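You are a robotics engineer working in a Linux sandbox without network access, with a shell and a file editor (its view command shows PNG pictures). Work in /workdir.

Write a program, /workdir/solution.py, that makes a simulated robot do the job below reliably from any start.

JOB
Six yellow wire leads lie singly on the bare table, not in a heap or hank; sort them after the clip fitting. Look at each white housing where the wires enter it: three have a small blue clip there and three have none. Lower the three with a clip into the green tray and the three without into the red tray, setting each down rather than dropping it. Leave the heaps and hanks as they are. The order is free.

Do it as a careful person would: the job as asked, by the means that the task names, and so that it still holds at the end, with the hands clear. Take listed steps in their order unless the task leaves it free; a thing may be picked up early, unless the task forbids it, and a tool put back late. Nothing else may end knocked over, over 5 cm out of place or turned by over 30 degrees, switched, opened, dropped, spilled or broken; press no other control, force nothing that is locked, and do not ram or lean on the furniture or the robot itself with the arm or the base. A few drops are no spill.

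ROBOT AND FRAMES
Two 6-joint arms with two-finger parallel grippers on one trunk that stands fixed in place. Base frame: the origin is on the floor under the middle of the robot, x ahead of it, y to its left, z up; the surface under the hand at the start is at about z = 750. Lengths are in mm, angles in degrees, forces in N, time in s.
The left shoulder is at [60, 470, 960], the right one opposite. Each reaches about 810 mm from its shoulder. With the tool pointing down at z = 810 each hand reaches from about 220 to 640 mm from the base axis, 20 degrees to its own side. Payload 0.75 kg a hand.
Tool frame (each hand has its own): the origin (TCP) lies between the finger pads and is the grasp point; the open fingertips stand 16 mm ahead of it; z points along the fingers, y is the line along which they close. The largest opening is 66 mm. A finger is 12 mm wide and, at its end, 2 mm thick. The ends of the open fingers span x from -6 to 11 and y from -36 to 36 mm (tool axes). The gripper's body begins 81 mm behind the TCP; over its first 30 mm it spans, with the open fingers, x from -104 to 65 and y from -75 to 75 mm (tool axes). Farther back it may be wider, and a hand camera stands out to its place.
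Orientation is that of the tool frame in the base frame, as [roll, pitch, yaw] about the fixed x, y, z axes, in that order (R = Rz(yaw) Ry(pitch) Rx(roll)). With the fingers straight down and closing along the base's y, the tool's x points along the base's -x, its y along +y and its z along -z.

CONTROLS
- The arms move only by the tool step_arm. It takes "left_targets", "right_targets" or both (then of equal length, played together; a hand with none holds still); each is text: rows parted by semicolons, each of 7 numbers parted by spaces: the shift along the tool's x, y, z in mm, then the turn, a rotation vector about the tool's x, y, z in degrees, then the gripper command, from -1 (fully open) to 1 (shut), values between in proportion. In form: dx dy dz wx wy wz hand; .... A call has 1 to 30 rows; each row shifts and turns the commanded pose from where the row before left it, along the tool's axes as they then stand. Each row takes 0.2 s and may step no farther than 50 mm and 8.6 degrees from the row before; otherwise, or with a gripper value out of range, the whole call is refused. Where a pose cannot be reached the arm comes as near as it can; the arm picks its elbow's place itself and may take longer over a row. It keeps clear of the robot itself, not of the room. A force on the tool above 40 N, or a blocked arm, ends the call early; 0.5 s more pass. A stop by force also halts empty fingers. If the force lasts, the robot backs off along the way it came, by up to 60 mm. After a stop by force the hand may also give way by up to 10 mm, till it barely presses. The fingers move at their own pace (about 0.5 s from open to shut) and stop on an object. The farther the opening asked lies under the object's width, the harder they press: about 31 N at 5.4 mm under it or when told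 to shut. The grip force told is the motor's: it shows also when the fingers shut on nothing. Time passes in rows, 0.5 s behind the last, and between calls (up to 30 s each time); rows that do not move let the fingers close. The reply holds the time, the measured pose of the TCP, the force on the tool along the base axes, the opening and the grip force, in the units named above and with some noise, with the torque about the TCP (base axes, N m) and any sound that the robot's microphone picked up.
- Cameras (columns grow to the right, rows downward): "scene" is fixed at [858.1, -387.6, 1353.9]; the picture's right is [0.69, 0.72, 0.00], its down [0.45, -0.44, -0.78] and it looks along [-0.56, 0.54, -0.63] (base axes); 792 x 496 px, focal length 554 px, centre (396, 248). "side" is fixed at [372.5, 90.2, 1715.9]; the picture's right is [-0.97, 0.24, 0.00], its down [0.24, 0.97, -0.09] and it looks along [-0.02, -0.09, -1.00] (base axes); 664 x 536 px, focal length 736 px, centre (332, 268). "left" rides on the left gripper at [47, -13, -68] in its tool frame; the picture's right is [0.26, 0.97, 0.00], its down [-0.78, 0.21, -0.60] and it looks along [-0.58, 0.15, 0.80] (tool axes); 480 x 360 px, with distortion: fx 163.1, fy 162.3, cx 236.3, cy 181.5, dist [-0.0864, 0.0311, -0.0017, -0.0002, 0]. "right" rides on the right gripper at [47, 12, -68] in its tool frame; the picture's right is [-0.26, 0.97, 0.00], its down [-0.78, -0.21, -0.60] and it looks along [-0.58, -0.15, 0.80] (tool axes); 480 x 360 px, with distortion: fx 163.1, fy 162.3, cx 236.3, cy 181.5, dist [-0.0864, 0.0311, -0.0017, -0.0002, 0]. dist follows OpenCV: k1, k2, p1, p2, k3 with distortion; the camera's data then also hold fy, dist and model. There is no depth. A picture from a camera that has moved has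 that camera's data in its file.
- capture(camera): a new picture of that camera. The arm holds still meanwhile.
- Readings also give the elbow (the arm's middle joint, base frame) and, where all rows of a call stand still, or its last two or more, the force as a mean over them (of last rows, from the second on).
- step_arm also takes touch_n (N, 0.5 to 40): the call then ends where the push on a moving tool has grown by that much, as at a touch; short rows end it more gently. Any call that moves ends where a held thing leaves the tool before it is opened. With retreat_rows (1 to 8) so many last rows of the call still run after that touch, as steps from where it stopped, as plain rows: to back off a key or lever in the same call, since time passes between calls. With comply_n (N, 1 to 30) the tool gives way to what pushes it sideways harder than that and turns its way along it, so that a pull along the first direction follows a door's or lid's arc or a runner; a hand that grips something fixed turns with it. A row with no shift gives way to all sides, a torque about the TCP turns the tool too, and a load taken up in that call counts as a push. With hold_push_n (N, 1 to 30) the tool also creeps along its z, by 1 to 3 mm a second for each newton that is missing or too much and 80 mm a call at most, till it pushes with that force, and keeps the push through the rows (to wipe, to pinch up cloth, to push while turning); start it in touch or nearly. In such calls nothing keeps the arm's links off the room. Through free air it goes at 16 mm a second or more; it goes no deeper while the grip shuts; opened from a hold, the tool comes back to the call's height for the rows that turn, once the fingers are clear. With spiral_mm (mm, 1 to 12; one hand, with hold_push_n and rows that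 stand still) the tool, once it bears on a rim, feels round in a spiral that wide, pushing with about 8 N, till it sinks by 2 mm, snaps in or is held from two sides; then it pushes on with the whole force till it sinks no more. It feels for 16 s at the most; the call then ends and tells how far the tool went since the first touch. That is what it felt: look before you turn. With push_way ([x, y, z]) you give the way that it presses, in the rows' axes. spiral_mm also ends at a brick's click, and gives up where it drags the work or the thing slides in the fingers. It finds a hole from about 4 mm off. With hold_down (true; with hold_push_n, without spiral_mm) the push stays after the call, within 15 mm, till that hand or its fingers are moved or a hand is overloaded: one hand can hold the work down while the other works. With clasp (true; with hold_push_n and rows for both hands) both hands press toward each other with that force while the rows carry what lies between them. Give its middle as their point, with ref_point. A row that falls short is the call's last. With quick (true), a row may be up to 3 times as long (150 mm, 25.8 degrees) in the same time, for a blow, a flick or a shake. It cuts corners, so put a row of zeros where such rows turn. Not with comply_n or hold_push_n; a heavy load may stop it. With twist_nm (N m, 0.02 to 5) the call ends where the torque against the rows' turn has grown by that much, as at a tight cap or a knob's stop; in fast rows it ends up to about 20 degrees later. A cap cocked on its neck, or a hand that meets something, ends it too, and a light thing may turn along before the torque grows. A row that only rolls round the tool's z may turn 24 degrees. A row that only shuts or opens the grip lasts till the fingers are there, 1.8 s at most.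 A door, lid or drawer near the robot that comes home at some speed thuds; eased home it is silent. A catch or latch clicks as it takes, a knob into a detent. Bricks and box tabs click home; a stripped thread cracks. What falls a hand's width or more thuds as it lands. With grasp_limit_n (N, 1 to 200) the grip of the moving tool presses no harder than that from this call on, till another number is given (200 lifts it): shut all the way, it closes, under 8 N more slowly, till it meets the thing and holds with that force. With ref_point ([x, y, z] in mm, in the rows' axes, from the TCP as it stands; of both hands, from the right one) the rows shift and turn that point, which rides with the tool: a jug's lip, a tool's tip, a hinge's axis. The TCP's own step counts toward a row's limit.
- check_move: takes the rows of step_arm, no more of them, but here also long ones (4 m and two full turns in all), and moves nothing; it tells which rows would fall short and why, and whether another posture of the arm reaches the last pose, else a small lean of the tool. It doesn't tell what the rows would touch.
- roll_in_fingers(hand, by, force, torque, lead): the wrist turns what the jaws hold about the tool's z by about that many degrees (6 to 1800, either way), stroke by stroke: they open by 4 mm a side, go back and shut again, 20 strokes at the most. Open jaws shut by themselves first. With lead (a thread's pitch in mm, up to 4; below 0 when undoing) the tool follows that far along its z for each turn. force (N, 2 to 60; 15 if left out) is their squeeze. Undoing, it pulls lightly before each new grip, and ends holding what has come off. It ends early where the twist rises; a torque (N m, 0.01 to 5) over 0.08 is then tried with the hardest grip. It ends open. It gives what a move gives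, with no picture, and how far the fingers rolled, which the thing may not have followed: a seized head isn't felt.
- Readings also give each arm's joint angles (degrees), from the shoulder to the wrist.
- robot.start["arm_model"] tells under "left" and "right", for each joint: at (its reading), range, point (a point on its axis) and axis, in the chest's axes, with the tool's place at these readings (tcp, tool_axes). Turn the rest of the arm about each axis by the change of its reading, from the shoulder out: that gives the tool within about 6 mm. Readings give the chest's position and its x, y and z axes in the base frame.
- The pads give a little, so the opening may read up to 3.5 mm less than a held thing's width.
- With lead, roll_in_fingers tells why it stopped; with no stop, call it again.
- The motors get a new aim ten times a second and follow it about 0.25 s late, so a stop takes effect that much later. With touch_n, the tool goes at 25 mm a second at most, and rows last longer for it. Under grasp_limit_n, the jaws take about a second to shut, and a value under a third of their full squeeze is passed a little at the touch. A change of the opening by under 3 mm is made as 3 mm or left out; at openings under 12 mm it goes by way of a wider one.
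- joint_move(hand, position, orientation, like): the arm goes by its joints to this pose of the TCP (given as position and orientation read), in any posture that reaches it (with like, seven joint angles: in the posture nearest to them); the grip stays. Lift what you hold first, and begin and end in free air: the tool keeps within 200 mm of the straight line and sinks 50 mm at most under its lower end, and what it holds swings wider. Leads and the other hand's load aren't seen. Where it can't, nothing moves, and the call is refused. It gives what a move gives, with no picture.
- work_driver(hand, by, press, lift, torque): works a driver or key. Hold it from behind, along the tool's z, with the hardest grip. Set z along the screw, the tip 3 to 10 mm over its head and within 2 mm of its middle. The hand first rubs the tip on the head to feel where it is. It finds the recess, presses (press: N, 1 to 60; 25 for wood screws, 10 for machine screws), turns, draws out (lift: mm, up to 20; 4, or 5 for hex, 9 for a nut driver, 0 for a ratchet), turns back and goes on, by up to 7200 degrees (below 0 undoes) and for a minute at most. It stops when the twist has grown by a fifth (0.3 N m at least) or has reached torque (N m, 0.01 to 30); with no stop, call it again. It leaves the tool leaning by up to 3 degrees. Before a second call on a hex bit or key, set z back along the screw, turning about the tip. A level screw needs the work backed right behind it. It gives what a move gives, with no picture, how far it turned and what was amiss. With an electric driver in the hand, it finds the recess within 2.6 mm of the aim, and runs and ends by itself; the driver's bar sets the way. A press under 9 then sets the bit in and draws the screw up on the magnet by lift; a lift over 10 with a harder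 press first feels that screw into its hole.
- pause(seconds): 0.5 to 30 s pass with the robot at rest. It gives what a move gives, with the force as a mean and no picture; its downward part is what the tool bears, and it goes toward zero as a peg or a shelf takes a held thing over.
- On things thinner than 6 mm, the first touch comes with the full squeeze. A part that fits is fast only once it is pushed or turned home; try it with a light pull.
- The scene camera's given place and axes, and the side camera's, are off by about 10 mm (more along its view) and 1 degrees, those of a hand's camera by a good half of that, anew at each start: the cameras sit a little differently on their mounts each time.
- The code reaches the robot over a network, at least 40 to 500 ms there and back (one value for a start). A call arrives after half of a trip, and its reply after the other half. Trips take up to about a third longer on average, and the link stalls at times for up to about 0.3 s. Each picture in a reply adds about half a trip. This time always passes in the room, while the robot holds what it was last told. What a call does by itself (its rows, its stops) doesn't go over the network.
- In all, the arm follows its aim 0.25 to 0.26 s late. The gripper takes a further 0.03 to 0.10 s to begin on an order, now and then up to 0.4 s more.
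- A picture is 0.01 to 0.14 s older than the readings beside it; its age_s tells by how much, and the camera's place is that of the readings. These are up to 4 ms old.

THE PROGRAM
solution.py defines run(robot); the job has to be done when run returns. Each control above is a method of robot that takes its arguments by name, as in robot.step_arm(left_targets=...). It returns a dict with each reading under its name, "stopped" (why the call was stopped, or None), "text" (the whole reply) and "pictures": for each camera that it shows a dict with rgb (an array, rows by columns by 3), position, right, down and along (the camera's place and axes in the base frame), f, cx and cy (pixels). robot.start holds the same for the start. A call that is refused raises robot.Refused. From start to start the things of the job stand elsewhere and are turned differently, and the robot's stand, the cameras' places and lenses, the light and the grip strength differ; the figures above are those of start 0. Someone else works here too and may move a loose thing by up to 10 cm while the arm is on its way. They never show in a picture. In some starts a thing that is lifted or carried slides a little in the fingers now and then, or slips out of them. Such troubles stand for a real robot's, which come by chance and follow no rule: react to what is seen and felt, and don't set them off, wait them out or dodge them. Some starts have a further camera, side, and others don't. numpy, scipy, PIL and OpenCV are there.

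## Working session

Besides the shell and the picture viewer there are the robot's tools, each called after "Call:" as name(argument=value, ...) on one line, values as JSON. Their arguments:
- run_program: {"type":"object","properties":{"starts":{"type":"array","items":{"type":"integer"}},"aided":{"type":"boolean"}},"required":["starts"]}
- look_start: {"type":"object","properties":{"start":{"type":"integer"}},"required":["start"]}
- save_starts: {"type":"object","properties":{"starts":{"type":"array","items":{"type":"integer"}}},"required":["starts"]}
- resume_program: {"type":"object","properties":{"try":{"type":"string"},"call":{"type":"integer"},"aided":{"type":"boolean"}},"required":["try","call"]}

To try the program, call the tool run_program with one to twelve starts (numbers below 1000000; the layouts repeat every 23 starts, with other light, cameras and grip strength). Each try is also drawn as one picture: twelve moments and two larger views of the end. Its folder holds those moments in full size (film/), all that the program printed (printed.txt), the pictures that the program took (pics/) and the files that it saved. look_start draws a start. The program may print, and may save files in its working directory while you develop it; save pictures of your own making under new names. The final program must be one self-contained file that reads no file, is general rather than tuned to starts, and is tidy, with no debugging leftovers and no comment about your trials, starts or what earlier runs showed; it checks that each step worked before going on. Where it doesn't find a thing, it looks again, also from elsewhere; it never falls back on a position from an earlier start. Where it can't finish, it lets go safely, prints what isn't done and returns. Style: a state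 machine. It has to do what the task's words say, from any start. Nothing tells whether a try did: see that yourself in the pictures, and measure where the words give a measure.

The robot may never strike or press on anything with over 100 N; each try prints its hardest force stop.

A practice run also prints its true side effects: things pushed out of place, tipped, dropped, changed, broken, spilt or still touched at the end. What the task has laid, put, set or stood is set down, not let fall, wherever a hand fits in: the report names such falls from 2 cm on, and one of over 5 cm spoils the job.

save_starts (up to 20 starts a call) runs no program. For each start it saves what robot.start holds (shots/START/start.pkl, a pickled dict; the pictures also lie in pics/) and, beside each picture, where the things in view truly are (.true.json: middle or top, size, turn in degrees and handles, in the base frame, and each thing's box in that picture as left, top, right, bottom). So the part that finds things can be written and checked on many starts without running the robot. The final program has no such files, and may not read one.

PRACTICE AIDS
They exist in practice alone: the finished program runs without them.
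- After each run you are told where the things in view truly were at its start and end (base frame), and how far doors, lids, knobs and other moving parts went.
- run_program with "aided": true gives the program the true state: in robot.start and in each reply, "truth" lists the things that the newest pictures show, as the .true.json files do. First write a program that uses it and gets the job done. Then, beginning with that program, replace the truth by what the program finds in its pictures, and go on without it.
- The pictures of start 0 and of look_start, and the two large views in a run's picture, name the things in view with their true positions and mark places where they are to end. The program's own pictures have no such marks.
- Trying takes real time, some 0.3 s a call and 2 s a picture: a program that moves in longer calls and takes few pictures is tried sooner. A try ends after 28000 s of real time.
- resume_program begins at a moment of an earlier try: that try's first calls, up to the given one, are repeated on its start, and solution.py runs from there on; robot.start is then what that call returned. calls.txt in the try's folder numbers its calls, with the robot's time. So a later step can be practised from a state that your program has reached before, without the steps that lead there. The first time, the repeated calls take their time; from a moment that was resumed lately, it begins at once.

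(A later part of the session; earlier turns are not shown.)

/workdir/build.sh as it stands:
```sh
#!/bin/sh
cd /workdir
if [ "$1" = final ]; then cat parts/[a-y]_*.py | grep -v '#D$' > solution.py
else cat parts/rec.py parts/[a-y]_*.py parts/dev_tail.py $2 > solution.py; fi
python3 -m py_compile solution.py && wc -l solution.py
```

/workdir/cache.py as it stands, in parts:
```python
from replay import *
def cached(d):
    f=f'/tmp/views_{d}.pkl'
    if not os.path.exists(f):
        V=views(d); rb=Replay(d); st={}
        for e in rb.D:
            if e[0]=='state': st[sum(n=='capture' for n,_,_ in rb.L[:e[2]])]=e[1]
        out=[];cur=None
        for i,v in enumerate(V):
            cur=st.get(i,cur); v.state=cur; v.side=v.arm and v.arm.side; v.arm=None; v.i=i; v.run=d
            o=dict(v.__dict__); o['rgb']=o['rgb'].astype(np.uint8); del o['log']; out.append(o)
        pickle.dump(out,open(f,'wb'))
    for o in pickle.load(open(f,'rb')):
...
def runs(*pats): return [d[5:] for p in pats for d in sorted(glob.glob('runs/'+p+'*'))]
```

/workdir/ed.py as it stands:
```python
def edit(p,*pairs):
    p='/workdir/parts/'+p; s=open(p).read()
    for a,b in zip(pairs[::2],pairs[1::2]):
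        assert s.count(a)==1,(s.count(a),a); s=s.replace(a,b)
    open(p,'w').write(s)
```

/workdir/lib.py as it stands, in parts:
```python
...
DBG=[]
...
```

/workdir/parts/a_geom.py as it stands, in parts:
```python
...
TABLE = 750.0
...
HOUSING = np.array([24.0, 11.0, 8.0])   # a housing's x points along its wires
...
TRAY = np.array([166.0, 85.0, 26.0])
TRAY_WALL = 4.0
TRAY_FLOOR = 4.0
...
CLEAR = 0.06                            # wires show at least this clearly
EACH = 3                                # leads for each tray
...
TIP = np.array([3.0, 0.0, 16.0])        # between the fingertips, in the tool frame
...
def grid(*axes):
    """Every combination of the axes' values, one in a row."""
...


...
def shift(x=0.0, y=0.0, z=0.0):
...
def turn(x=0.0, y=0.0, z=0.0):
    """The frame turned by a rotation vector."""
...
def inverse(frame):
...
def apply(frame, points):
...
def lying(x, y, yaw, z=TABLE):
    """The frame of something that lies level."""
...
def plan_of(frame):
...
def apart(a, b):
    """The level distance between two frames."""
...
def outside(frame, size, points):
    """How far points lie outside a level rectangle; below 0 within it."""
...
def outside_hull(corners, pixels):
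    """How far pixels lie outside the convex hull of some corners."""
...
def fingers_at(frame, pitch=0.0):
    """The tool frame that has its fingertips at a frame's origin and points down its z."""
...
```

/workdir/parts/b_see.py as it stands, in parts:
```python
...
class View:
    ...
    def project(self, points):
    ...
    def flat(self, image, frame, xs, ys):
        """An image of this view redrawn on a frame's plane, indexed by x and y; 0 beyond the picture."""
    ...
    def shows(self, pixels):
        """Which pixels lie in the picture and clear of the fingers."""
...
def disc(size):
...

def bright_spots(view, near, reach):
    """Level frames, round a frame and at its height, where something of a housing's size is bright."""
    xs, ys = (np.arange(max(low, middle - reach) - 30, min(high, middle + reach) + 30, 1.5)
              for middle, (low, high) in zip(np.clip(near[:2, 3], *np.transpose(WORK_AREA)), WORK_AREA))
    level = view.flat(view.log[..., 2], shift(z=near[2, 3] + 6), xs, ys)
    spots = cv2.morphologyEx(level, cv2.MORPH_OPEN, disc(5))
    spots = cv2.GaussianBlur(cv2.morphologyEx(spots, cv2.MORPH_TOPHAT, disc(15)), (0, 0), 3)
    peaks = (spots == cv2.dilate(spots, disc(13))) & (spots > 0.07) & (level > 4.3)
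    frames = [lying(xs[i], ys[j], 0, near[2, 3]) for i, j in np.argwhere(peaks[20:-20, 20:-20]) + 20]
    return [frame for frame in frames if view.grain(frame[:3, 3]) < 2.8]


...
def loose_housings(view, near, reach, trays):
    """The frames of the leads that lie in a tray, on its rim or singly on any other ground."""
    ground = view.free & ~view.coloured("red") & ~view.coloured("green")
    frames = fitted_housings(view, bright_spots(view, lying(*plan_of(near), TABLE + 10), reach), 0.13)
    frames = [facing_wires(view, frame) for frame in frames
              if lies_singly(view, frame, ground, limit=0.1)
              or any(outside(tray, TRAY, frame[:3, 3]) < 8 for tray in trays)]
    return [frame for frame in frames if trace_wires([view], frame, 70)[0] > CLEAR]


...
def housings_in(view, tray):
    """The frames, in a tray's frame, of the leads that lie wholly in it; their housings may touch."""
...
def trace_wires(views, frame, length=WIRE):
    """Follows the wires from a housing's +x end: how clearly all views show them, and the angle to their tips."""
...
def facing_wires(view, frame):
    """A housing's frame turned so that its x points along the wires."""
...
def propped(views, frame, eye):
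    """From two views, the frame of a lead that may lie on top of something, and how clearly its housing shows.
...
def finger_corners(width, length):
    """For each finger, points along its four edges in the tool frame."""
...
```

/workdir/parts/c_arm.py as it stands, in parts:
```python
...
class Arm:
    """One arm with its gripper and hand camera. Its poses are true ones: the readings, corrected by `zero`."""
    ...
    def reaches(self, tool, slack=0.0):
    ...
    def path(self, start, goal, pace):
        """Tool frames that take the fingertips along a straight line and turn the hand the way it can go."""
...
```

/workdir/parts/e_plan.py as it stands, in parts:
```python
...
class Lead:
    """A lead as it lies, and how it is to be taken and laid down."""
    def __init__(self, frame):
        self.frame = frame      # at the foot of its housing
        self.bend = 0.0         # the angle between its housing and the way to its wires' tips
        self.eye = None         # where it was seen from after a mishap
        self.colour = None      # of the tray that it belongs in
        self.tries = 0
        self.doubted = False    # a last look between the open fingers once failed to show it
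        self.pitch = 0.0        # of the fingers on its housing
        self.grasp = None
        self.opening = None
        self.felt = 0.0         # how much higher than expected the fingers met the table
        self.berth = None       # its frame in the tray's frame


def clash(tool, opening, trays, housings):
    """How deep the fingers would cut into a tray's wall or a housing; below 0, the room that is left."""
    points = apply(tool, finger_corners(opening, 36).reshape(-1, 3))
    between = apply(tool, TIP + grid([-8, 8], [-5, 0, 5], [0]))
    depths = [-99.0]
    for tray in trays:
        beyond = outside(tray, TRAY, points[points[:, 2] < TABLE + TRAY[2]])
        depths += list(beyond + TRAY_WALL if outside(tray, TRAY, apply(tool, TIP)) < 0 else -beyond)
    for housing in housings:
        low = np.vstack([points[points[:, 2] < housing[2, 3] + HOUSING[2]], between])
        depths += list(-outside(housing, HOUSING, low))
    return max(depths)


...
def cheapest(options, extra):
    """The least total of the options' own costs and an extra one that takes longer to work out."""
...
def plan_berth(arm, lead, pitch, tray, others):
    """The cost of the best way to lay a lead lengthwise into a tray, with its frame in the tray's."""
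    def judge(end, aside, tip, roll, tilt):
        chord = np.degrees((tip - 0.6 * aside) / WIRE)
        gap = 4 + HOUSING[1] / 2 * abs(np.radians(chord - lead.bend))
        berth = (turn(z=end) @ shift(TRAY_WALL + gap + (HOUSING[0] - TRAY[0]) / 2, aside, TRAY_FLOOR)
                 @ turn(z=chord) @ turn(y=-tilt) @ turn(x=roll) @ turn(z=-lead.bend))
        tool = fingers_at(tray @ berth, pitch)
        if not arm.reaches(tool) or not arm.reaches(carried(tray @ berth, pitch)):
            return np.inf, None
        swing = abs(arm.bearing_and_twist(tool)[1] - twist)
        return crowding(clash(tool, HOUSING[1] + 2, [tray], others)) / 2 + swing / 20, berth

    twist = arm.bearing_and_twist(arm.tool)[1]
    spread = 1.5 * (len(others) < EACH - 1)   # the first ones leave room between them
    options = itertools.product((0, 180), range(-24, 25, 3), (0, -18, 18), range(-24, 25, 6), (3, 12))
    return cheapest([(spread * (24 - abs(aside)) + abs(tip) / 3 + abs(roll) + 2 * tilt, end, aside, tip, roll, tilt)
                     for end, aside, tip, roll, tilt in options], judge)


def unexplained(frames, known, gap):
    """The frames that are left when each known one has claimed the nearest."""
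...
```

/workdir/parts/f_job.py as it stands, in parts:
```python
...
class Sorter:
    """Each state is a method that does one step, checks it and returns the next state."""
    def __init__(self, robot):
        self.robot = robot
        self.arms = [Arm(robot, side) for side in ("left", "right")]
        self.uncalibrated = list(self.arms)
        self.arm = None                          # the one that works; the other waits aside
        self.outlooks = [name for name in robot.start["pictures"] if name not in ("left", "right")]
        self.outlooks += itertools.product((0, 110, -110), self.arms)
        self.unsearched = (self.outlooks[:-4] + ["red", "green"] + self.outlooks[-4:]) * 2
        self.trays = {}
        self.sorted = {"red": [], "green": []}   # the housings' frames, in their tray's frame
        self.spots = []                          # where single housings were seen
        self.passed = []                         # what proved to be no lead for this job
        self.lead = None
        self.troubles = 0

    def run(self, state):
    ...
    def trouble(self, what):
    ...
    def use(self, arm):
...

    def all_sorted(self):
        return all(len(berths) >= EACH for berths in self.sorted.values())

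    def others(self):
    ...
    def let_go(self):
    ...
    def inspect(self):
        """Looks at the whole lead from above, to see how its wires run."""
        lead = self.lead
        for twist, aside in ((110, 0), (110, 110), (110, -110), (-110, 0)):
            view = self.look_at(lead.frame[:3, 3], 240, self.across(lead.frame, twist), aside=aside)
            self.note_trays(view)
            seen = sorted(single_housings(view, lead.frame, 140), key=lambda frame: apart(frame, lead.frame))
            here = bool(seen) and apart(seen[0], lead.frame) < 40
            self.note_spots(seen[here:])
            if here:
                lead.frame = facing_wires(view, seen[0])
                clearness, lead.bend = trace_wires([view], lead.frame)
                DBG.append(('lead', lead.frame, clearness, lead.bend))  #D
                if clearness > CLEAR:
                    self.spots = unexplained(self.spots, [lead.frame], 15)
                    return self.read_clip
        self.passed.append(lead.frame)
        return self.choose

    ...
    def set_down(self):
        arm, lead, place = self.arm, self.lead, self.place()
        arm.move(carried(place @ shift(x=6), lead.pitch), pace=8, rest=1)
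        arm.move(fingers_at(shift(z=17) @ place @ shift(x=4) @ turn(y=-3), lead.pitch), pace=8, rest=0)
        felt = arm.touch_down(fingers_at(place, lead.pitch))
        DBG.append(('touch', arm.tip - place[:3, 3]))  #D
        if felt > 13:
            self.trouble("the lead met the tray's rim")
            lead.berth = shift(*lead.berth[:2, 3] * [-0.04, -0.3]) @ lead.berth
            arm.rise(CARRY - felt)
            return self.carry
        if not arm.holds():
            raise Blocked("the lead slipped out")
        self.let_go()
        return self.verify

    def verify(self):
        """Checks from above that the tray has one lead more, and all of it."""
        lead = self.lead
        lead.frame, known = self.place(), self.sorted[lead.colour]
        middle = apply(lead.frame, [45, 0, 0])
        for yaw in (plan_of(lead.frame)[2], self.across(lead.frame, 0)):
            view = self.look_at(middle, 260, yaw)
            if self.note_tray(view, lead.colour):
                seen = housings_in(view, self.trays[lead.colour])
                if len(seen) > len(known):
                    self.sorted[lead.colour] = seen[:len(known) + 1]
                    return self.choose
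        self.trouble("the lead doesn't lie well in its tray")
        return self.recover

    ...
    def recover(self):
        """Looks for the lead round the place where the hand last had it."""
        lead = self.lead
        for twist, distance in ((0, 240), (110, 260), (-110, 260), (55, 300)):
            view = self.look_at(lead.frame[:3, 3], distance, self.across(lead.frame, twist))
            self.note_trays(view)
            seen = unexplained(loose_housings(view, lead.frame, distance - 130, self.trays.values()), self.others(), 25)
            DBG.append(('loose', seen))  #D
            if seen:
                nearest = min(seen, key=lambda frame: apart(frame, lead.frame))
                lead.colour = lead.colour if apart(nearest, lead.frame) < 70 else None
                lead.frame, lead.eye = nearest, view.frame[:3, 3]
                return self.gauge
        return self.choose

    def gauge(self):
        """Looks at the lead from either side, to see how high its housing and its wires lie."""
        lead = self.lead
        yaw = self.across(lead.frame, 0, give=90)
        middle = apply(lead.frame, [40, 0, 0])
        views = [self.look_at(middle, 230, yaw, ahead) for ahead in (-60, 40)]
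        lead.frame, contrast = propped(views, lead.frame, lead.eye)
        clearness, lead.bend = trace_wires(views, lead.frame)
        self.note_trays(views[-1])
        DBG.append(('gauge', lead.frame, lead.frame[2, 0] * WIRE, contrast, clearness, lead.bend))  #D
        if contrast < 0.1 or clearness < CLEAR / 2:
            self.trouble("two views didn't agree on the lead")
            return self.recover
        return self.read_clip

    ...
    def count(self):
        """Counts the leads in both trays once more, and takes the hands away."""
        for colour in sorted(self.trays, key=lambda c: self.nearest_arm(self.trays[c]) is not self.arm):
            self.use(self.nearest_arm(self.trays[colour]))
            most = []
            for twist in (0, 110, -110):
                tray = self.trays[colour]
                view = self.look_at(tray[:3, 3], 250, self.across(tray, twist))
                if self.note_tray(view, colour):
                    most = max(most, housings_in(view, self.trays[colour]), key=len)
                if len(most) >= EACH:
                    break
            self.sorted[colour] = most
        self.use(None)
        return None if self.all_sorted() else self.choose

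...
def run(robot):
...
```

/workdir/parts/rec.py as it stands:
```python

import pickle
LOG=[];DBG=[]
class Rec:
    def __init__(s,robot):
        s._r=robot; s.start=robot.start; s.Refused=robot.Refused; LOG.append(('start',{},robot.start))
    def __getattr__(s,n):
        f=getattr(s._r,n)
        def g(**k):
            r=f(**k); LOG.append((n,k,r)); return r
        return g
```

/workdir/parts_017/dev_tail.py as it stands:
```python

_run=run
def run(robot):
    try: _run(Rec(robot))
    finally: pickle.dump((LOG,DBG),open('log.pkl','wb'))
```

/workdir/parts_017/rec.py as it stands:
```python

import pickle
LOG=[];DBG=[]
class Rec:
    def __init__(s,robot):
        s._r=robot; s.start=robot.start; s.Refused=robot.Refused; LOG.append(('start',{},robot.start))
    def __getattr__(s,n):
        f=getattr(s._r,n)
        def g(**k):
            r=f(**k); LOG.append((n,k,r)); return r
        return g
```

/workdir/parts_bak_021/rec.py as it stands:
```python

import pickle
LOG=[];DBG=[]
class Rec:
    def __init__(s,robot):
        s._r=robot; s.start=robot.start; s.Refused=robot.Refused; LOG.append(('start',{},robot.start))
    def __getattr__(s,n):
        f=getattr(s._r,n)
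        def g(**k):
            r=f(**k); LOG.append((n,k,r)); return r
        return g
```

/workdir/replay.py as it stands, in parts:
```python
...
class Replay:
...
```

```bash
cd /workdir && cat > /tmp/e.py <<'EOF'
import sys; sys.path.insert(0,'/workdir')
from ed import edit
edit('b_see.py',
'''def bright_spots(view, near, reach):''',
'''def in_heap(view, frame, trays):
    """Whether the table round a lead holds far more small, bright things than a few single leads would make."""
    xs, ys = np.arange(-60, 130, 2), np.arange(-74, 75, 2)
    busy = cv2.morphologyEx(view.flat(view.log[..., 2], frame, xs, ys), cv2.MORPH_TOPHAT, disc(11)).ravel() > 0.25
    points = apply(frame, grid(xs, ys, [0]))
    shown = view.shows(view.project(points))
    table = np.all([outside(tray, TRAY, points) > 12 for tray in trays], axis=0)
    return np.sum(busy & table & shown) > 0.13 * shown.sum()


def bright_spots(view, near, reach):''',
'''    return [frame for frame in frames if trace_wires([view], frame, 70)[0] > CLEAR]
''',
'''    return [frame for frame in frames if trace_wires([view], frame, 70)[0] > CLEAR and not in_heap(view, frame, trays)]
''')
edit('e_plan.py',
'''        self.berth = None       # its frame in the tray's frame
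''','''        self.berth = None       # its frame in the tray's frame
        self.perched = False    # it was let go on top of something in the tray
''',
'''    between = apply(tool, TIP + grid([-8, 8], [-5, 0, 5], [0]))
''','''    between = apply(tool, TIP + FOOTPRINT)
''',
'''        depths += list(-outside(housing, HOUSING, low))
''','''        depths += list(-outside_hull(low[:, :2], apply(housing, FOOTPRINT)[:, :2]))
''',
'''def clash(tool, opening, trays, housings):''',
'''FOOTPRINT = grid(np.linspace(-0.5, 0.5, 7), [-0.5, 0, 0.5], [0]) * HOUSING


def clash(tool, opening, trays, housings):''')
edit('f_job.py',
'''        self.spots = []      ''','''        self.stacked = {"red": [], "green": []}  # those of them that lie on top of another
        self.spots = []      ''',
'''    def all_sorted(self):''','''    def seen_in(self, view, colour):
        return housings_in(view, self.trays[colour]) + self.stacked[colour]

    def all_sorted(self):''',
'''        """Looks at the whole lead from above, to see how its wires run."""''',
'''        """Looks at the whole lead from above, to see that it lies singly and how its wires run."""''',
'''                lead.frame = facing_wires(view, seen[0])
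''','''                lead.frame = facing_wires(view, seen[0])
                if in_heap(view, lead.frame, self.trays.values()):
                    break
''',
'''        self.let_go()
        return self.verify
''','''        lead.perched = felt > 5
        self.let_go()
        return self.verify
''',
'''                seen = housings_in(view, self.trays[lead.colour])
''','''                seen = self.seen_in(view, lead.colour)
''',
'''most = max(most, housings_in(view, self.trays[colour]), key=len)''','''most = max(most, self.seen_in(view, colour), key=len)''',
'''            self.sorted[colour] = most
''','''            self.sorted[colour] = most[:EACH]
''',
'''            seen = unexplained(loose_housings(view, lead.frame, distance - 130, self.trays.values()), self.others(), 25)
''','''            seen = loose_housings(view, lead.frame, distance - 130, self.trays.values())
            seen = unexplained(seen, self.others() + self.passed, 25)
''',
'''                lead.frame, lead.eye = nearest, view.frame[:3, 3]
                return self.gauge
''','''                lead.frame, lead.eye, lead.perched = nearest, view.frame[:3, 3], False
                return self.gauge
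        if lead.perched and any(apart(lead.berth, berth) < 2 * HOUSING[1] for berth in self.sorted[lead.colour]):
            # It is nowhere else, so it lies on its neighbour, and the two show as one.
            self.stacked[lead.colour].append(lead.berth)
            self.sorted[lead.colour].append(lead.berth)
''',
'''        lead.frame, contrast = propped(views, lead.frame, lead.eye)
''','''        if any(in_heap(view, lead.frame, self.trays.values()) for view in views):
            self.trouble("that lead belongs to a heap")
            self.passed.append(lead.frame)
            return self.choose
        lead.frame, contrast = propped(views, lead.frame, lead.eye)
''')
EOF
python3 /tmp/e.py; ./build.sh; cat > t20.py <<'EOF'
from cache import *
import lib
def old_clash(tool, opening, trays, housings):
    points = apply(tool, finger_corners(opening, 36).reshape(-1, 3))
    depths = [-99.0]
    for tray in trays:
        beyond = outside(tray, TRAY, points[points[:, 2] < TABLE + TRAY[2]])
        depths += list(beyond + TRAY_WALL if outside(tray, TRAY, apply(tool, TIP)) < 0 else -beyond)
    for housing in housings:
        low = np.vstack([points[points[:, 2] < housing[2, 3] + HOUSING[2]], apply(tool, TIP + grid([-8, 8], [-5, 0, 5], [0]))])
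        depths += list(-outside(housing, HOUSING, low))
    return max(depths)
rb=Replay('023_start108'); arm=Arm(rb,'left')
print([plan_of(e[1]) for e in rb.D if e[0]=='in tray'][6:14])
new=lib.clash
tray=lying(517,87,1)
for oth in([(-63,-17,-4),(-62,15,-3)],[(-63,-17,-4),(-62,12,-3)],[(-63,-19,-4),(-62,8,-3)],[(-63,-12,-4),(-62,12,-3)],[(-63,-18,-4),(-62,18,-3)]):
  for bend in(-12,0,9):
    s=''
    for c in(old_clash,new):
        lib.clash=c; l=Lead(lying(353,79,-90)); l.bend=bend; t=time.time()
        cost,b=plan_berth(arm,l,0,tray,[tray@lying(*o,4) for o in oth]); s+='%5.1f %s %.2fs  '%(cost,plan_of(b),time.time()-t)
    print(oth,bend,s)
EOF
python3 t20.py
```

```text
1336 solution.py
[array([-65.00, -15.00,  -6.00]), array([-65.00,  17.00,  -6.00]), array([-65.00, -14.00,  -6.00]), array([-65.00,  16.00,   6.00]), array([-66.00, -14.00,  -6.00]), array([-63.00,  12.00,   6.00]), array([-64.00, -18.00,  -6.00])]
[(-63, -17, -4), (-62, 15, -3)] -12  39.9 [-61.85   0.00  12.02] 1.31s   37.3 [-61.85   0.00  12.02] 0.85s  
[(-63, -17, -4), (-62, 15, -3)] 0  34.0 [-63.00   0.00   0.00] 0.64s   33.9 [-63.00   0.00   0.00] 0.63s  
[(-63, -17, -4), (-62, 15, -3)] 9  39.1 [-62.14   0.00  -8.96] 0.86s   38.4 [-62.14   0.00  -8.96] 0.83s  
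[(-63, -17, -4), (-62, 12, -3)] -12  44.0 [-61.56 -12.00  15.05] 1.00s   44.2 [-61.78  -3.00  12.77] 0.95s  
[(-63, -17, -4), (-62, 12, -3)] 0  42.5 [-62.64  15.00  -3.79] 0.96s   44.6 [-62.93  -3.00   0.76] 0.95s  
[(-63, -17, -4), (-62, 12, -3)] 9  41.8 [-62.21  -3.00  -8.25] 0.82s   41.6 [-62.21  -3.00  -8.25] 0.82s  
[(-63, -19, -4), (-62, 8, -3)] -12  43.3 [-62.43  24.00   5.95] 0.98s   43.3 [-62.43  24.00   5.95] 0.85s  
[(-63, -19, -4), (-62, 8, -3)] 0  44.2 [-62.42  24.00  -6.07] 1.08s   42.5 [-62.42  24.00  -6.07] 1.27s  
[(-63, -19, -4), (-62, 8, -3)] 9  43.6 [-62.65 -21.00  -3.70] 1.29s   45.4 [-61.55  24.00 -15.02] 1.34s  
[(-63, -12, -4), (-62, 12, -3)] -12  40.9 [-61.56 -12.00  15.05] 0.86s   59.4 [-61.85   0.00  12.02] 2.20s  
[(-63, -12, -4), (-62, 12, -3)] 0  42.5 [-62.64  15.00  -3.79] 1.42s   57.7 [-62.42  24.00  -6.07] 1.57s  
[(-63, -12, -4), (-62, 12, -3)] 9  42.0 [-62.50 -15.00  -5.22] 1.37s   57.7 [-62.72 -24.00  -2.95] 1.59s  
[(-63, -18, -4), (-62, 18, -3)] -12  27.6 [-61.85   0.00  12.02] 0.55s   26.6 [-61.85   0.00  12.02] 0.52s  
[(-63, -18, -4), (-62, 18, -3)] 0  23.7 [-63.00   0.00   0.00] 0.36s   23.5 [-63.00   0.00   0.00] 0.37s  
[(-63, -18, -4), (-62, 18, -3)] 9  24.8 [-62.14   0.00  -9.01] 0.58s   23.8 [-62.14   0.00  -9.01] 0.37s  
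```

```bash
cd /workdir && cat > t21.py <<'EOF'
from cache import *
import collections
S=collections.defaultdict(list)
for d in runs(*sys.argv[1:]):
    D=Replay(d).D; b=None; seen=[]; st=''
    for e in D:
        if e[0]=='plan': b=e[5]
        if e[0]=='touch': felt=e[1][2]
        if e[0]=='in tray' and st=='verify': seen.append(e[1])
        if e[0]=='state':
            if st=='verify' and seen and b is not None:
                f=min(seen,key=lambda f:apart(f,b)); s=np.sign(b[1,3]) or 1
                S[round(abs(b[1,3])),int(round(abs(np.degrees(b[2,1]))/6)*6)].append((f[1,3]*s,felt))
            st=e[1]; seen=[]
for k in sorted(S): print(k,' '.join('%d'%x for x in sorted(a for a,_ in S[k])),'| felt max %.1f'%max(f for _,f in S[k]))
EOF
python3 t21.py 016 017 021 023_start101
```

```text
Traceback (most recent call last):
  File "/workdir/t21.py", line 12, in <module>
    f=min(seen,key=lambda f:apart(f,b)); s=np.sign(b[1,3]) or 1
  File "/workdir/t21.py", line 12, in <lambda>
    f=min(seen,key=lambda f:apart(f,b)); s=np.sign(b[1,3]) or 1
                            ~~~~~^^^^^
  File "/workdir/parts/a_geom.py", line 104, in apart
    return float(np.linalg.norm(a[:2, 3] - b[:2, 3]))
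                                ~^^^^^^^
TypeError: list indices must be integers or slices, not tuple
```

```bash
cd /workdir && sed -i "s/seen.append(e\[1\])/seen+=e[1] if isinstance(e[1],list) else [e[1]]/" t21.py && python3 t21.py 016 017 021 023_start101
```

```text
Traceback (most recent call last):
  File "/workdir/t21.py", line 12, in <module>
    f=min(seen,key=lambda f:apart(f,b)); s=np.sign(b[1,3]) or 1
  File "/workdir/t21.py", line 12, in <lambda>
    f=min(seen,key=lambda f:apart(f,b)); s=np.sign(b[1,3]) or 1
                            ~~~~~^^^^^
  File "/workdir/parts/a_geom.py", line 104, in apart
    return float(np.linalg.norm(a[:2, 3] - b[:2, 3]))
                                ~^^^^^^^
TypeError: tuple indices must be integers or slices, not tuple
```

```bash
cd /workdir && python3 t21.py 021 023_start101 020_start41
```

```text
(0, 0) 1 3 7 | felt max 8.0
(0, 6) -1 0 | felt max 0.9
(3, 0) 1 1 4 5 6 | felt max 2.0
(3, 12) 3 | felt max 1.9
(6, 0) 8 9 | felt max 2.9
(6, 6) 5 9 | felt max 2.0
(6, 12) 7 | felt max 2.5
(12, 6) 13 | felt max 2.3
(18, 0) 13 13 13 14 14 15 15 15 15 16 16 16 16 16 17 17 17 17 17 17 18 18 18 18 18 19 19 19 20 20 20 21 22 | felt max 2.8
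(21, 6) 21 23 24 | felt max 2.8
(24, 12) 23 | felt max 4.0
```

```bash
cd /workdir && cat > /tmp/e.py <<'EOF'
import sys; sys.path.insert(0,'/workdir')
from ed import edit
edit('e_plan.py','spread = 1.5 * (len','spread = 3 * (len',
'''    return cheapest([(spread * (24 - abs(aside)) + abs(tip) / 3 + abs(roll) + 2 * tilt, end, aside, tip, roll, tilt)
                     for end, aside, tip, roll, tilt in options], judge)''',
'''    return cheapest([(spread * max(21 - abs(aside), 0) + abs(tip) / 3 + abs(roll) + 2 * tilt,
                      end, aside, tip, roll, tilt) for end, aside, tip, roll, tilt in options], judge)''')
EOF
python3 /tmp/e.py; cat test_slip.py | head -40; cat > test_stack.py <<'EOF'

_pb=plan_berth
def plan_berth(arm,lead,pitch,tray,others):
    if len(others)==2 and lead.colour=='green':
        b=plan_of(inverse(tray)@others[0])
        cost,berth=_pb(arm,lead,pitch,tray,[])
        if berth is None: return cost,berth
        berth=lying(b[0],b[1]*.8,b[2],TRAY_FLOOR)@turn(y=-3)
        return (cost,berth) if arm.reaches(fingers_at(tray@berth,pitch)) else (np.inf,None)
    return _pb(arm,lead,pitch,tray,others)
_cal=Sorter.calibrate
def calibrate_(self):
    s=_cal(self)
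    if s==self.choose:
        self.use(self.arms[0]); self.lead=Lead(lying(690,371,12)); return self.inspect
    return s
calibrate_.__name__='calibrate'; Sorter.calibrate=calibrate_
EOF
./build.sh dev test_stack.py
```

```text
import random
_send=Arm.send; _drops=[0]
def _state(): return [e[1] for e in DBG if e[0]=='state'][-1]
def send(self,commands):
    if self.holds() and _state()=='carry' and _drops[0]<6 and random.random()<0.55:
        _drops[0]+=1
        k=random.randrange(len(commands)//3,len(commands)); _send(self,commands[:k+1]); self.grip(22); self.grip(0); raise Blocked('test drop')
    _send(self,commands)
Arm.send=send
1353 solution.py
```

Call:
run_program(starts=[108], aided=true)

```text
start 108: the program ran to its end; ended at 416 s after 241 calls; force stops 0; side effects: none; picture: runs/024_start108/film.png
truly, at the start (base frame, mm): finished wire lead middle [350.0, 82.0, 754.0], turned 0.0 degrees; pass tray middle [512.0, 91.0, 763.0], turned 180.0 degrees; finished wire lead middle [350.0, -138.0, 754.0], turned 0.0 degrees; rework tray middle [453.0, -127.0, 763.0], turned -90.0 degrees; finished wire lead middle [290.0, 82.0, 754.0], turned 0.0 degrees; finished wire lead middle [290.0, -138.0, 754.0], turned 0.0 degrees; finished wire lead middle [230.0, 82.0, 754.0], turned 0.0 degrees; finished wire lead middle [230.0, -138.0, 754.0], turned 0.0 degrees; flexible wire lead middle [525.0, 260.0, 783.0], turned 122.0 degrees; checker test key middle [538.0, -85.0, 794.0], slid to -0.0 (shut 0.0, open 3.0); flexible wire lead middle [551.0, 260.0, 775.0], turned 135.0 degrees; banded lead hank middle [561.0, 292.0, 769.0], turned -90.0 degrees; checker power switch middle [538.0, -47.0, 791.0], turned to -12.0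 degrees (shut -12.0, open 12.0); parts scale tare button middle [439.0, -364.0, 769.0], slid to -0.0 (shut 0.0, open 2.0); clip checker middle [565.0, -85.0, 778.0], turned -90.0 degrees; parts scale middle [525.0, -309.0, 759.0], turned -90.0 degrees
truly, at the end (base frame, mm): finished wire lead middle [445.0, 100.0, 766.0], turned 83.0 degrees; pass tray middle [512.0, 90.0, 763.0], turned 180.0 degrees; finished wire lead middle [449.0, -64.0, 758.0], turned 0.0 degrees; rework tray middle [448.0, -128.0, 763.0], turned -90.0 degrees; finished wire lead middle [445.0, 67.0, 758.0], turned 88.0 degrees; finished wire lead middle [472.0, -64.0, 758.0], turned -12.0 degrees; finished wire lead middle [448.0, 107.0, 758.0], turned 86.0 degrees; finished wire lead middle [429.0, -192.0, 758.0], turned -172.0 degrees; parts scale tare button middle [439.0, -364.0, 769.0], slid to -0.0 (shut 0.0, open 2.0); flexible wire lead middle [525.0, 260.0, 783.0], turned 122.0 degrees; banded lead hank middle [561.0, 292.0, 769.0], turned -90.0 degrees; parts scale middle [525.0, -309.0, 759.0], turned -90.0 degrees; retainer clip middle [524.0, 432.0, 752.0], turned 170.0 degrees; flexible wire lead middle [551.0, 260.0, 775.0], turned 135.0 degrees; retainer clip middle [538.0, 424.0, 760.0], turned 62.0 degrees; retainer clip middle [543.0, 428.0, 764.0], turned -26.0 degrees
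truly, parts that move: checker test key slides from 0 (shut) to 3 (open) mm: -0 at the start, -0 to -0 on the way, -0 at the end; checker power switch turns from -12 (shut) to 12 (open) degrees: -12 at the start, -12 to -12 on the way, -12 at the end; parts scale tare button slides from 0 (shut) to 2 (open) mm: -0 at the start, -0 to -0 on the way, -0 at the end
Done: three leads with a clip lie in the green tray, three without in the red one.
```

```bash
cd /workdir && python3 rep.py 024_start108 | cut -c1-260 | sed -n 6,10p; python3 t21.py 024; cat > test_stack.py <<'EOF'

_pb=plan_berth; _last={}
def plan_berth(arm,lead,pitch,tray,others):
    if len(others)==1:
        b=plan_of(inverse(tray)@others[0])
        berth=lying(b[0]*.97,b[1],b[2],TRAY_FLOOR)@turn(y=-3)
        return (5,berth) if arm.reaches(fingers_at(tray@berth,pitch)) else (np.inf,None)
    if len(others)==0:
        cost,berth=_pb(arm,lead,pitch,tray,[tray@shift(x=500)]*2)
        return cost,berth
    return _pb(arm,lead,pitch,tray,others)
EOF
./build.sh dev test_stack.py
```

```text
 CHOOSE@14  INSPECT@14 [297.2 77.7 -89.5 750.0] 0.18 5.88;  READ_CLIP@15 [294.2 77.7 -90.4 750.0] 0.38 20.75 0.25 [0.0 -3.0 -0.9]; 
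 PLAN@16 27.69 0 26 [0.0 0.0 0.0] [-62.9 -21.0 -1.5 4.0] [0.1 -0.1] 6.79;  GRASP@16 [1.3 -2.4 2.4]; 
 CARRY@17  LINE_UP@17 [-8.3 -2.2 0.2];  SET_DOWN@18 [1.7 -0.5 2.1];  VERIFY@18 
 CHOOSE@19  INSPECT@19 [237.2 76.7 -89.5 750.0] 0.25 -1.68;  READ_CLIP@20 [233.7 77.4 -88.6 750.0] 0.28 21.50 0.26 [-0.6 -3.5 0.8]; 
 PLAN@21 46.91 0 26 [-0.2 8.0 0.0] [-62.7 21.0 -2.8 4.0] [0.1 0.1] -2.50;  GRASP@21 [-0.3 -0.6 4.3]; 
(6, 0) 0 | felt max 2.1
(15, 0) 16 | felt max 8.8
(21, 6) 19 21 22 23 | felt max 2.3
1347 solution.py
```

Call:
run_program(starts=[108,109], aided=true)

```text
start 108: the program ran to its end; ended at 434 s after 254 calls; force stops 0; side effects: none; picture: runs/025_start108/film.png
truly, at the start (base frame, mm): finished wire lead middle [350.0, 82.0, 754.0], turned 0.0 degrees; pass tray middle [512.0, 91.0, 763.0], turned 180.0 degrees; finished wire lead middle [350.0, -138.0, 754.0], turned 0.0 degrees; rework tray middle [453.0, -127.0, 763.0], turned -90.0 degrees; finished wire lead middle [290.0, 82.0, 754.0], turned 0.0 degrees; finished wire lead middle [290.0, -138.0, 754.0], turned 0.0 degrees; finished wire lead middle [230.0, 82.0, 754.0], turned 0.0 degrees; finished wire lead middle [230.0, -138.0, 754.0], turned 0.0 degrees; flexible wire lead middle [525.0, 260.0, 783.0], turned 122.0 degrees; checker test key middle [538.0, -85.0, 794.0], slid to -0.0 (shut 0.0, open 3.0); flexible wire lead middle [551.0, 260.0, 775.0], turned 135.0 degrees; banded lead hank middle [561.0, 292.0, 769.0], turned -90.0 degrees; checker power switch middle [538.0, -47.0, 791.0], turned to -12.0 degrees (shut -12.0, open 12.0); parts scale tare button middle [439.0, -364.0, 769.0], slid to -0.0 (shut 0.0, open 2.0); clip checker middle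 [565.0, -85.0, 778.0], turned -90.0 degrees; parts scale middle [525.0, -309.0, 759.0], turned -90.0 degrees
truly, at the end (base frame, mm): finished wire lead middle [449.0, 106.0, 758.0], turned 98.0 degrees; pass tray middle [510.0, 92.0, 763.0], turned 180.0 degrees; finished wire lead middle [464.0, -64.0, 758.0], turned -3.0 degrees; rework tray middle [453.0, -127.0, 763.0], turned -90.0 degrees; finished wire lead middle [446.0, 72.0, 758.0], turned 87.0 degrees; finished wire lead middle [437.0, -186.0, 767.0], turned -174.0 degrees; finished wire lead middle [447.0, 69.0, 767.0], turned 85.0 degrees; finished wire lead middle [437.0, -190.0, 758.0], turned -169.0 degrees; parts scale tare button middle [439.0, -364.0, 769.0], slid to -0.0 (shut 0.0, open 2.0); flexible wire lead middle [525.0, 260.0, 783.0], turned 122.0 degrees; banded lead hank middle [561.0, 292.0, 769.0], turned -90.0 degrees; parts scale middle [525.0, -309.0, 759.0], turned -90.0 degrees; retainer clip middle [524.0, 432.0, 752.0], turned 170.0 degrees; flexible wire lead middle [551.0, 260.0, 775.0], turned 135.0 degrees; retainer clip middle [538.0, 424.0, 760.0], turned 62.0 degrees; retainer clip middle [543.0, 428.0, 764.0], turned -26.0 degrees
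truly, parts that move: checker test key slides from 0 (shut) to 3 (open) mm: -0 at the start, -0 to -0 on the way, -0 at the end; checker power switch turns from -12 (shut) to 12 (open) degrees: -12 at the start, -12 to -12 on the way, -12 at the end; parts scale tare button slides from 0 (shut) to 2 (open) mm: -0 at the start, -0 to -0 on the way, -0 at the end
Trying again: the lead doesn't lie well in its tray
Trying again: the lead doesn't lie well in its tray
Done: three leads with a clip lie in the green tray, three without in the red one.

start 109: the program ran to its end; ended at 530 s after 251 calls; force stops 0; side effects: none; picture: runs/025_start109/film.png
truly, at the start (base frame, mm): finished wire lead middle [400.0, 132.0, 754.0], turned 0.0 degrees; pass tray middle [517.0, 129.0, 763.0], turned 1.0 degrees; finished wire lead middle [400.0, -88.0, 754.0], turned 0.0 degrees; rework tray middle [503.0, -77.0, 763.0], turned -90.0 degrees; finished wire lead middle [340.0, 132.0, 754.0], turned 0.0 degrees; finished wire lead middle [340.0, -88.0, 754.0], turned 0.0 degrees; finished wire lead middle [280.0, 132.0, 754.0], turned 0.0 degrees; finished wire lead middle [280.0, -88.0, 754.0], turned 0.0 degrees; checker test key middle [588.0, -35.0, 794.0], slid to -0.0 (shut 0.0, open 3.0); checker power switch middle [588.0, 3.0, 791.0], turned to -12.0 degrees (shut -12.0, open 12.0); parts scale tare button middle [489.0, -314.0, 769.0], slid to -0.0 (shut 0.0, open 2.0); clip checker middle [615.0, -35.0, 778.0], turned -90.0 degrees; parts scale middle [575.0, -259.0, 759.0], turned -90.0 degrees; flexible wire lead middle [575.0, 310.0, 783.0], turned 122.0 degrees; flexible wire lead middle [601.0, 310.0, 775.0], turned 135.0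 degrees; banded lead hank middle [611.0, 342.0, 769.0], turned -90.0 degrees
truly, at the end (base frame, mm): finished wire lead middle [454.0, 110.0, 758.0], turned 107.0 degrees; pass tray middle [516.0, 129.0, 763.0], turned 1.0 degrees; finished wire lead middle [505.0, -138.0, 759.0], turned -180.0 degrees; rework tray middle [501.0, -77.0, 763.0], turned -90.0 degrees; finished wire lead middle [456.0, 144.0, 766.0], turned 87.0 degrees; finished wire lead middle [481.0, -131.0, 767.0], turned -179.0 degrees; finished wire lead middle [454.0, 139.0, 758.0], turned 86.0 degrees; finished wire lead middle [482.0, -138.0, 759.0], turned -179.0 degrees; parts scale tare button middle [489.0, -314.0, 769.0], slid to -0.0 (shut 0.0, open 2.0); flexible wire lead middle [575.0, 310.0, 783.0], turned 122.0 degrees; banded lead hank middle [611.0, 342.0, 769.0], turned -90.0 degrees; flexible wire lead middle [601.0, 310.0, 775.0], turned 135.0 degrees; parts scale middle [575.0, -259.0, 759.0], turned -90.0 degrees; retainer clip middle [593.0, 478.0, 764.0], turned -26.0 degrees; retainer clip middle [602.0, 466.0, 752.0], turned -60.0 degrees; retainer clip middle [640.0, 410.0, 752.0], turned -80.0 degrees
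truly, parts that move: checker test key slides from 0 (shut) to 3 (open) mm: -0 at the start, -0 to -0 on the way, -0 at the end; checker power switch turns from -12 (shut) to 12 (open) degrees: -12 at the start, -12 to -12 on the way, -12 at the end; parts scale tare button slides from 0 (shut) to 2 (open) mm: -0 at the start, -0 to -0 on the way, -0 at the end
Trying again: the lead doesn't lie well in its tray
Trying again: the lead doesn't lie well in its tray
Done: three leads with a clip lie in the green tray, three without in the red one.
```

```bash
cd /workdir && cat > test_phantom.py <<'EOF'

_sh,_lh=single_housings,loose_housings
def _far(fs):
    H=[np.array(t['centre'][:2]) for t in LOG[0][2]['truth'] if 'finished' in t['name']]
    return [f for f in fs if min(np.linalg.norm(f[:2,3]-h) for h in H)>55]
def single_housings(*a): return _far(_sh(*a))
def loose_housings(*a): return _far(_lh(*a))
def read_clip(self):
    print('FALSE LEAD',plan_of(self.lead.frame)); self.passed.append(self.lead.frame); return self.choose
Sorter.read_clip=read_clip
_insp=Sorter.inspect
def inspect(self):
    print('inspect',plan_of(self.lead.frame).round()); return _insp(self)
Sorter.inspect=inspect
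_cal=Sorter.calibrate
def calibrate_(self):
    s=_cal(self)
    if s==self.choose:
        o=np.max([t['centre'][:2] for t in LOG[0][2]['truth'] if 'finished' in t['name']],axis=0)
        self.spots+=[lying(*(o+d),0) for d in ([340,289],[170,150],[230,150])]
        self.unsearched=self.unsearched[:len(self.unsearched)//2]
    return s
calibrate_.__name__='calibrate'; Sorter.calibrate=calibrate_
EOF
./build.sh dev test_phantom.py
```

```text
1359 solution.py
```

Call:
run_program(starts=[108,106,110,103], aided=true)

```text
start 108: the program ran to its end; ended at 198 s after 88 calls; force stops 0; side effects: none; picture: runs/026_start108/film.png
truly, at the start (base frame, mm): finished wire lead middle [350.0, 82.0, 754.0], turned 0.0 degrees; pass tray middle [512.0, 91.0, 763.0], turned 180.0 degrees; finished wire lead middle [350.0, -138.0, 754.0], turned 0.0 degrees; rework tray middle [453.0, -127.0, 763.0], turned -90.0 degrees; finished wire lead middle [290.0, 82.0, 754.0], turned 0.0 degrees; finished wire lead middle [290.0, -138.0, 754.0], turned 0.0 degrees; finished wire lead middle [230.0, 82.0, 754.0], turned 0.0 degrees; finished wire lead middle [230.0, -138.0, 754.0], turned 0.0 degrees; flexible wire lead middle [525.0, 260.0, 783.0], turned 122.0 degrees; checker test key middle [538.0, -85.0, 794.0], slid to -0.0 (shut 0.0, open 3.0); flexible wire lead middle [551.0, 260.0, 775.0], turned 135.0 degrees; banded lead hank middle [561.0, 292.0, 769.0], turned -90.0 degrees; checker power switch middle [538.0, -47.0, 791.0], turned to -12.0 degrees (shut -12.0, open 12.0); parts scale tare button middle [439.0, -364.0, 769.0], slid to -0.0 (shut 0.0, open 2.0); clip checker middle [565.0, -85.0, 778.0], turned -90.0 degrees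; parts scale middle [525.0, -309.0, 759.0], turned -90.0 degrees
truly, at the end (base frame, mm): finished wire lead middle [350.0, 82.0, 754.0], turned 0.0 degrees; pass tray middle [512.0, 91.0, 763.0], turned 180.0 degrees; finished wire lead middle [350.0, -138.0, 754.0], turned 0.0 degrees; rework tray middle [453.0, -127.0, 763.0], turned -90.0 degrees; finished wire lead middle [290.0, 82.0, 754.0], turned 0.0 degrees; finished wire lead middle [290.0, -138.0, 754.0], turned 0.0 degrees; finished wire lead middle [230.0, 82.0, 754.0], turned 0.0 degrees; finished wire lead middle [230.0, -138.0, 754.0], turned 0.0 degrees; parts scale tare button middle [439.0, -364.0, 769.0], slid to -0.0 (shut 0.0, open 2.0); flexible wire lead middle [525.0, 260.0, 783.0], turned 122.0 degrees; banded lead hank middle [561.0, 292.0, 769.0], turned -90.0 degrees; parts scale middle [525.0, -309.0, 759.0], turned -90.0 degrees; retainer clip middle [524.0, 432.0, 752.0], turned 170.0 degrees; flexible wire lead middle [551.0, 260.0, 775.0], turned 135.0 degrees; retainer clip middle [538.0, 424.0, 760.0], turned 62.0 degrees; retainer clip middle [543.0, 428.0, 764.0], turned -26.0 degrees
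truly, parts that move: checker test key slides from 0 (shut) to 3 (open) mm: -0 at the start, -0 to -0 on the way, -0 at the end; checker power switch turns from -12 (shut) to 12 (open) degrees: -12 at the start, -12 to -12 on the way, -12 at the end; parts scale tare button slides from 0 (shut) to 2 (open) mm: -0 at the start, -0 to -0 on the way, -0 at the end
inspect [520. 232.   0.]
inspect [580. 232.   0.]
inspect [690. 371.   0.]
inspect [695. 375.   1.]
Not done, since no further single lead is to be seen. Leads still missing: 3 in the red tray and 3 in the green tray

start 106: the program ran to its end; ended at 236 s after 93 calls; force stops 0; side effects: none; picture: runs/026_start106/film.png
truly, at the start (base frame, mm): finished wire lead middle [400.0, 132.0, 754.0], turned 0.0 degrees; pass tray middle [549.0, 163.0, 763.0], turned -146.0 degrees; finished wire lead middle [400.0, -88.0, 754.0], turned 0.0 degrees; rework tray middle [503.0, -77.0, 763.0], turned -90.0 degrees; finished wire lead middle [340.0, 132.0, 754.0], turned 0.0 degrees; finished wire lead middle [340.0, -88.0, 754.0], turned 0.0 degrees; finished wire lead middle [280.0, 132.0, 754.0], turned 0.0 degrees; finished wire lead middle [280.0, -88.0, 754.0], turned 0.0 degrees; retainer clip middle [340.0, 122.0, 755.0], turned 0.0 degrees; checker test key middle [588.0, -35.0, 794.0], slid to -0.0 (shut 0.0, open 3.0); parts scale tare button middle [489.0, -314.0, 769.0], slid to -0.0 (shut 0.0, open 2.0); checker power switch middle [588.0, 3.0, 791.0], turned to -12.0 degrees (shut -12.0, open 12.0); parts scale middle [575.0, -259.0, 759.0], turned -90.0 degrees; clip checker middle [615.0, -35.0, 778.0], turned -90.0 degrees
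truly, at the end (base frame, mm): finished wire lead middle [400.0, 132.0, 754.0], turned 0.0 degrees; pass tray middle [549.0, 163.0, 763.0], turned -146.0 degrees; finished wire lead middle [400.0, -88.0, 754.0], turned 0.0 degrees; rework tray middle [503.0, -77.0, 763.0], turned -90.0 degrees; finished wire lead middle [340.0, 132.0, 754.0], turned 0.0 degrees; finished wire lead middle [340.0, -88.0, 754.0], turned 0.0 degrees; finished wire lead middle [280.0, 132.0, 754.0], turned 0.0 degrees; finished wire lead middle [280.0, -88.0, 754.0], turned 0.0 degrees; parts scale tare button middle [489.0, -314.0, 769.0], slid to -0.0 (shut 0.0, open 2.0); flexible wire lead middle [575.0, 310.0, 783.0], turned 122.0 degrees; banded lead hank middle [611.0, 342.0, 769.0], turned -90.0 degrees; parts scale middle [575.0, -259.0, 759.0], turned -90.0 degrees; flexible wire lead middle [601.0, 310.0, 775.0], turned 135.0 degrees
truly, parts that move: checker test key slides from 0 (shut) to 3 (open) mm: -0 at the start, -0 to -0 on the way, -0 at the end; parts scale tare button slides from 0 (shut) to 2 (open) mm: -0 at the start, -0 to -0 on the way, -0 at the end; checker power switch turns from -12 (shut) to 12 (open) degrees: -12 at the start, -12 to -12 on the way, -12 at the end
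inspect [570. 282.   0.]
inspect [630. 282.   0.]
inspect [740. 421.   0.]
Not done, since no further single lead is to be seen. Leads still missing: 3 in the red tray and 3 in the green tray

start 110: the program ran to its end; ended at 220 s after 92 calls; force stops 0; side effects: none; picture: runs/026_start110/film.png
truly, at the start (base frame, mm): finished wire lead middle [350.0, 132.0, 754.0], turned 0.0 degrees; pass tray middle [464.0, 157.0, 763.0], turned -136.0 degrees; finished wire lead middle [350.0, -88.0, 754.0], turned 0.0 degrees; rework tray middle [453.0, -77.0, 763.0], turned -90.0 degrees; finished wire lead middle [290.0, 132.0, 754.0], turned 0.0 degrees; finished wire lead middle [290.0, -88.0, 754.0], turned 0.0 degrees; finished wire lead middle [230.0, 132.0, 754.0], turned 0.0 degrees; finished wire lead middle [230.0, -88.0, 754.0], turned 0.0 degrees; checker test key middle [538.0, -35.0, 794.0], slid to -0.0 (shut 0.0, open 3.0); checker power switch middle [538.0, 3.0, 791.0], turned to -12.0 degrees (shut -12.0, open 12.0); flexible wire lead middle [525.0, 310.0, 783.0], turned 122.0 degrees; clip checker middle [565.0, -35.0, 778.0], turned -90.0 degrees; flexible wire lead middle [551.0, 310.0, 775.0], turned 135.0 degrees; parts scale tare button middle [439.0, -314.0, 769.0], slid to -0.0 (shut 0.0, open 2.0); banded lead hank middle [561.0, 342.0, 769.0], turned -90.0 degrees; parts scale middle [525.0, -259.0, 759.0], turned -90.0 degrees
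truly, at the end (base frame, mm): finished wire lead middle [350.0, 132.0, 754.0], turned 0.0 degrees; pass tray middle [464.0, 157.0, 763.0], turned -136.0 degrees; finished wire lead middle [350.0, -88.0, 754.0], turned 0.0 degrees; rework tray middle [453.0, -77.0, 763.0], turned -90.0 degrees; finished wire lead middle [290.0, 132.0, 754.0], turned 0.0 degrees; finished wire lead middle [290.0, -88.0, 754.0], turned 0.0 degrees; finished wire lead middle [230.0, 132.0, 754.0], turned 0.0 degrees; finished wire lead middle [230.0, -88.0, 754.0], turned 0.0 degrees; parts scale tare button middle [439.0, -314.0, 769.0], slid to -0.0 (shut 0.0, open 2.0); flexible wire lead middle [525.0, 310.0, 783.0], turned 122.0 degrees; banded lead hank middle [561.0, 342.0, 769.0], turned -90.0 degrees; parts scale middle [525.0, -259.0, 759.0], turned -90.0 degrees; flexible wire lead middle [551.0, 310.0, 775.0], turned 135.0 degrees; retainer clip middle [561.0, 473.0, 761.0], turned -169.0 degrees; retainer clip middle [564.0, 486.0, 767.0], turned 0.0 degrees; retainer clip middle [576.0, 477.0, 771.0], turned 53.0 degrees
truly, parts that move: checker test key slides from 0 (shut) to 3 (open) mm: -0 at the start, -0 to -0 on the way, -0 at the end; checker power switch turns from -12 (shut) to 12 (open) degrees: -12 at the start, -12 to -12 on the way, -12 at the end; parts scale tare button slides from 0 (shut) to 2 (open) mm: -0 at the start, -0 to -0 on the way, -0 at the end
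inspect [520. 282.   0.]
inspect [580. 282.   0.]
inspect [690. 421.   0.]
Not done, since no further single lead is to be seen. Leads still missing: 3 in the red tray and 3 in the green tray

start 103: the program ran to its end; ended at 256 s after 94 calls; force stops 0; side effects: none; picture: runs/026_start103/film.png
truly, at the start (base frame, mm): finished wire lead middle [350.0, 82.0, 754.0], turned 0.0 degrees; pass tray middle [503.0, 130.0, 763.0], turned 2.0 degrees; finished wire lead middle [350.0, -138.0, 754.0], turned 0.0 degrees; rework tray middle [453.0, -127.0, 763.0], turned -90.0 degrees; finished wire lead middle [290.0, 82.0, 754.0], turned 0.0 degrees; finished wire lead middle [290.0, -138.0, 754.0], turned 0.0 degrees; finished wire lead middle [230.0, 82.0, 754.0], turned 0.0 degrees; finished wire lead middle [230.0, -138.0, 754.0], turned 0.0 degrees; checker test key middle [538.0, -85.0, 794.0], slid to -0.0 (shut 0.0, open 3.0); parts scale tare button middle [439.0, -364.0, 769.0], slid to -0.0 (shut 0.0, open 2.0); checker power switch middle [538.0, -47.0, 791.0], turned to -12.0 degrees (shut -12.0, open 12.0); parts scale middle [525.0, -309.0, 759.0], turned -90.0 degrees; retainer clip middle [350.0, 72.0, 755.0], turned 0.0 degrees; clip checker middle [565.0, -85.0, 778.0], turned -90.0 degrees; flexible wire lead middle [525.0, 260.0, 783.0], turned 122.0 degrees; flexible wire lead middle [551.0, 260.0, 775.0], turned 135.0 degrees
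truly, at the end (base frame, mm): finished wire lead middle [350.0, 82.0, 754.0], turned 0.0 degrees; pass tray middle [503.0, 130.0, 763.0], turned 2.0 degrees; finished wire lead middle [350.0, -138.0, 754.0], turned 0.0 degrees; rework tray middle [453.0, -127.0, 763.0], turned -90.0 degrees; finished wire lead middle [290.0, 82.0, 754.0], turned 0.0 degrees; finished wire lead middle [290.0, -138.0, 754.0], turned 0.0 degrees; finished wire lead middle [230.0, 82.0, 754.0], turned 0.0 degrees; finished wire lead middle [230.0, -138.0, 754.0], turned 0.0 degrees; parts scale tare button middle [439.0, -364.0, 769.0], slid to -0.0 (shut 0.0, open 2.0); flexible wire lead middle [525.0, 260.0, 783.0], turned 122.0 degrees; banded lead hank middle [561.0, 292.0, 769.0], turned -90.0 degrees; parts scale middle [525.0, -309.0, 759.0], turned -90.0 degrees; flexible wire lead middle [551.0, 260.0, 775.0], turned 135.0 degrees; retainer clip middle [576.0, 427.0, 771.0], turned 53.0 degrees; retainer clip middle [578.0, 443.0, 776.0], turned 36.0 degrees; retainer clip middle [350.0, 72.0, 755.0], turned 0.0 degrees
truly, parts that move: checker test key slides from 0 (shut) to 3 (open) mm: -0 at the start, -0 to -0 on the way, -0 at the end; parts scale tare button slides from 0 (shut) to 2 (open) mm: -0 at the start, -0 to -0 on the way, -0 at the end; checker power switch turns from -12 (shut) to 12 (open) degrees: -12 at the start, -12 to -12 on the way, -12 at the end
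inspect [520. 232.   0.]
inspect [580. 232.   0.]
inspect [681. 363.   3.]
inspect [690. 371.   0.]
Not done, since no further single lead is to be seen. Leads still missing: 3 in the red tray and 3 in the green tray
```

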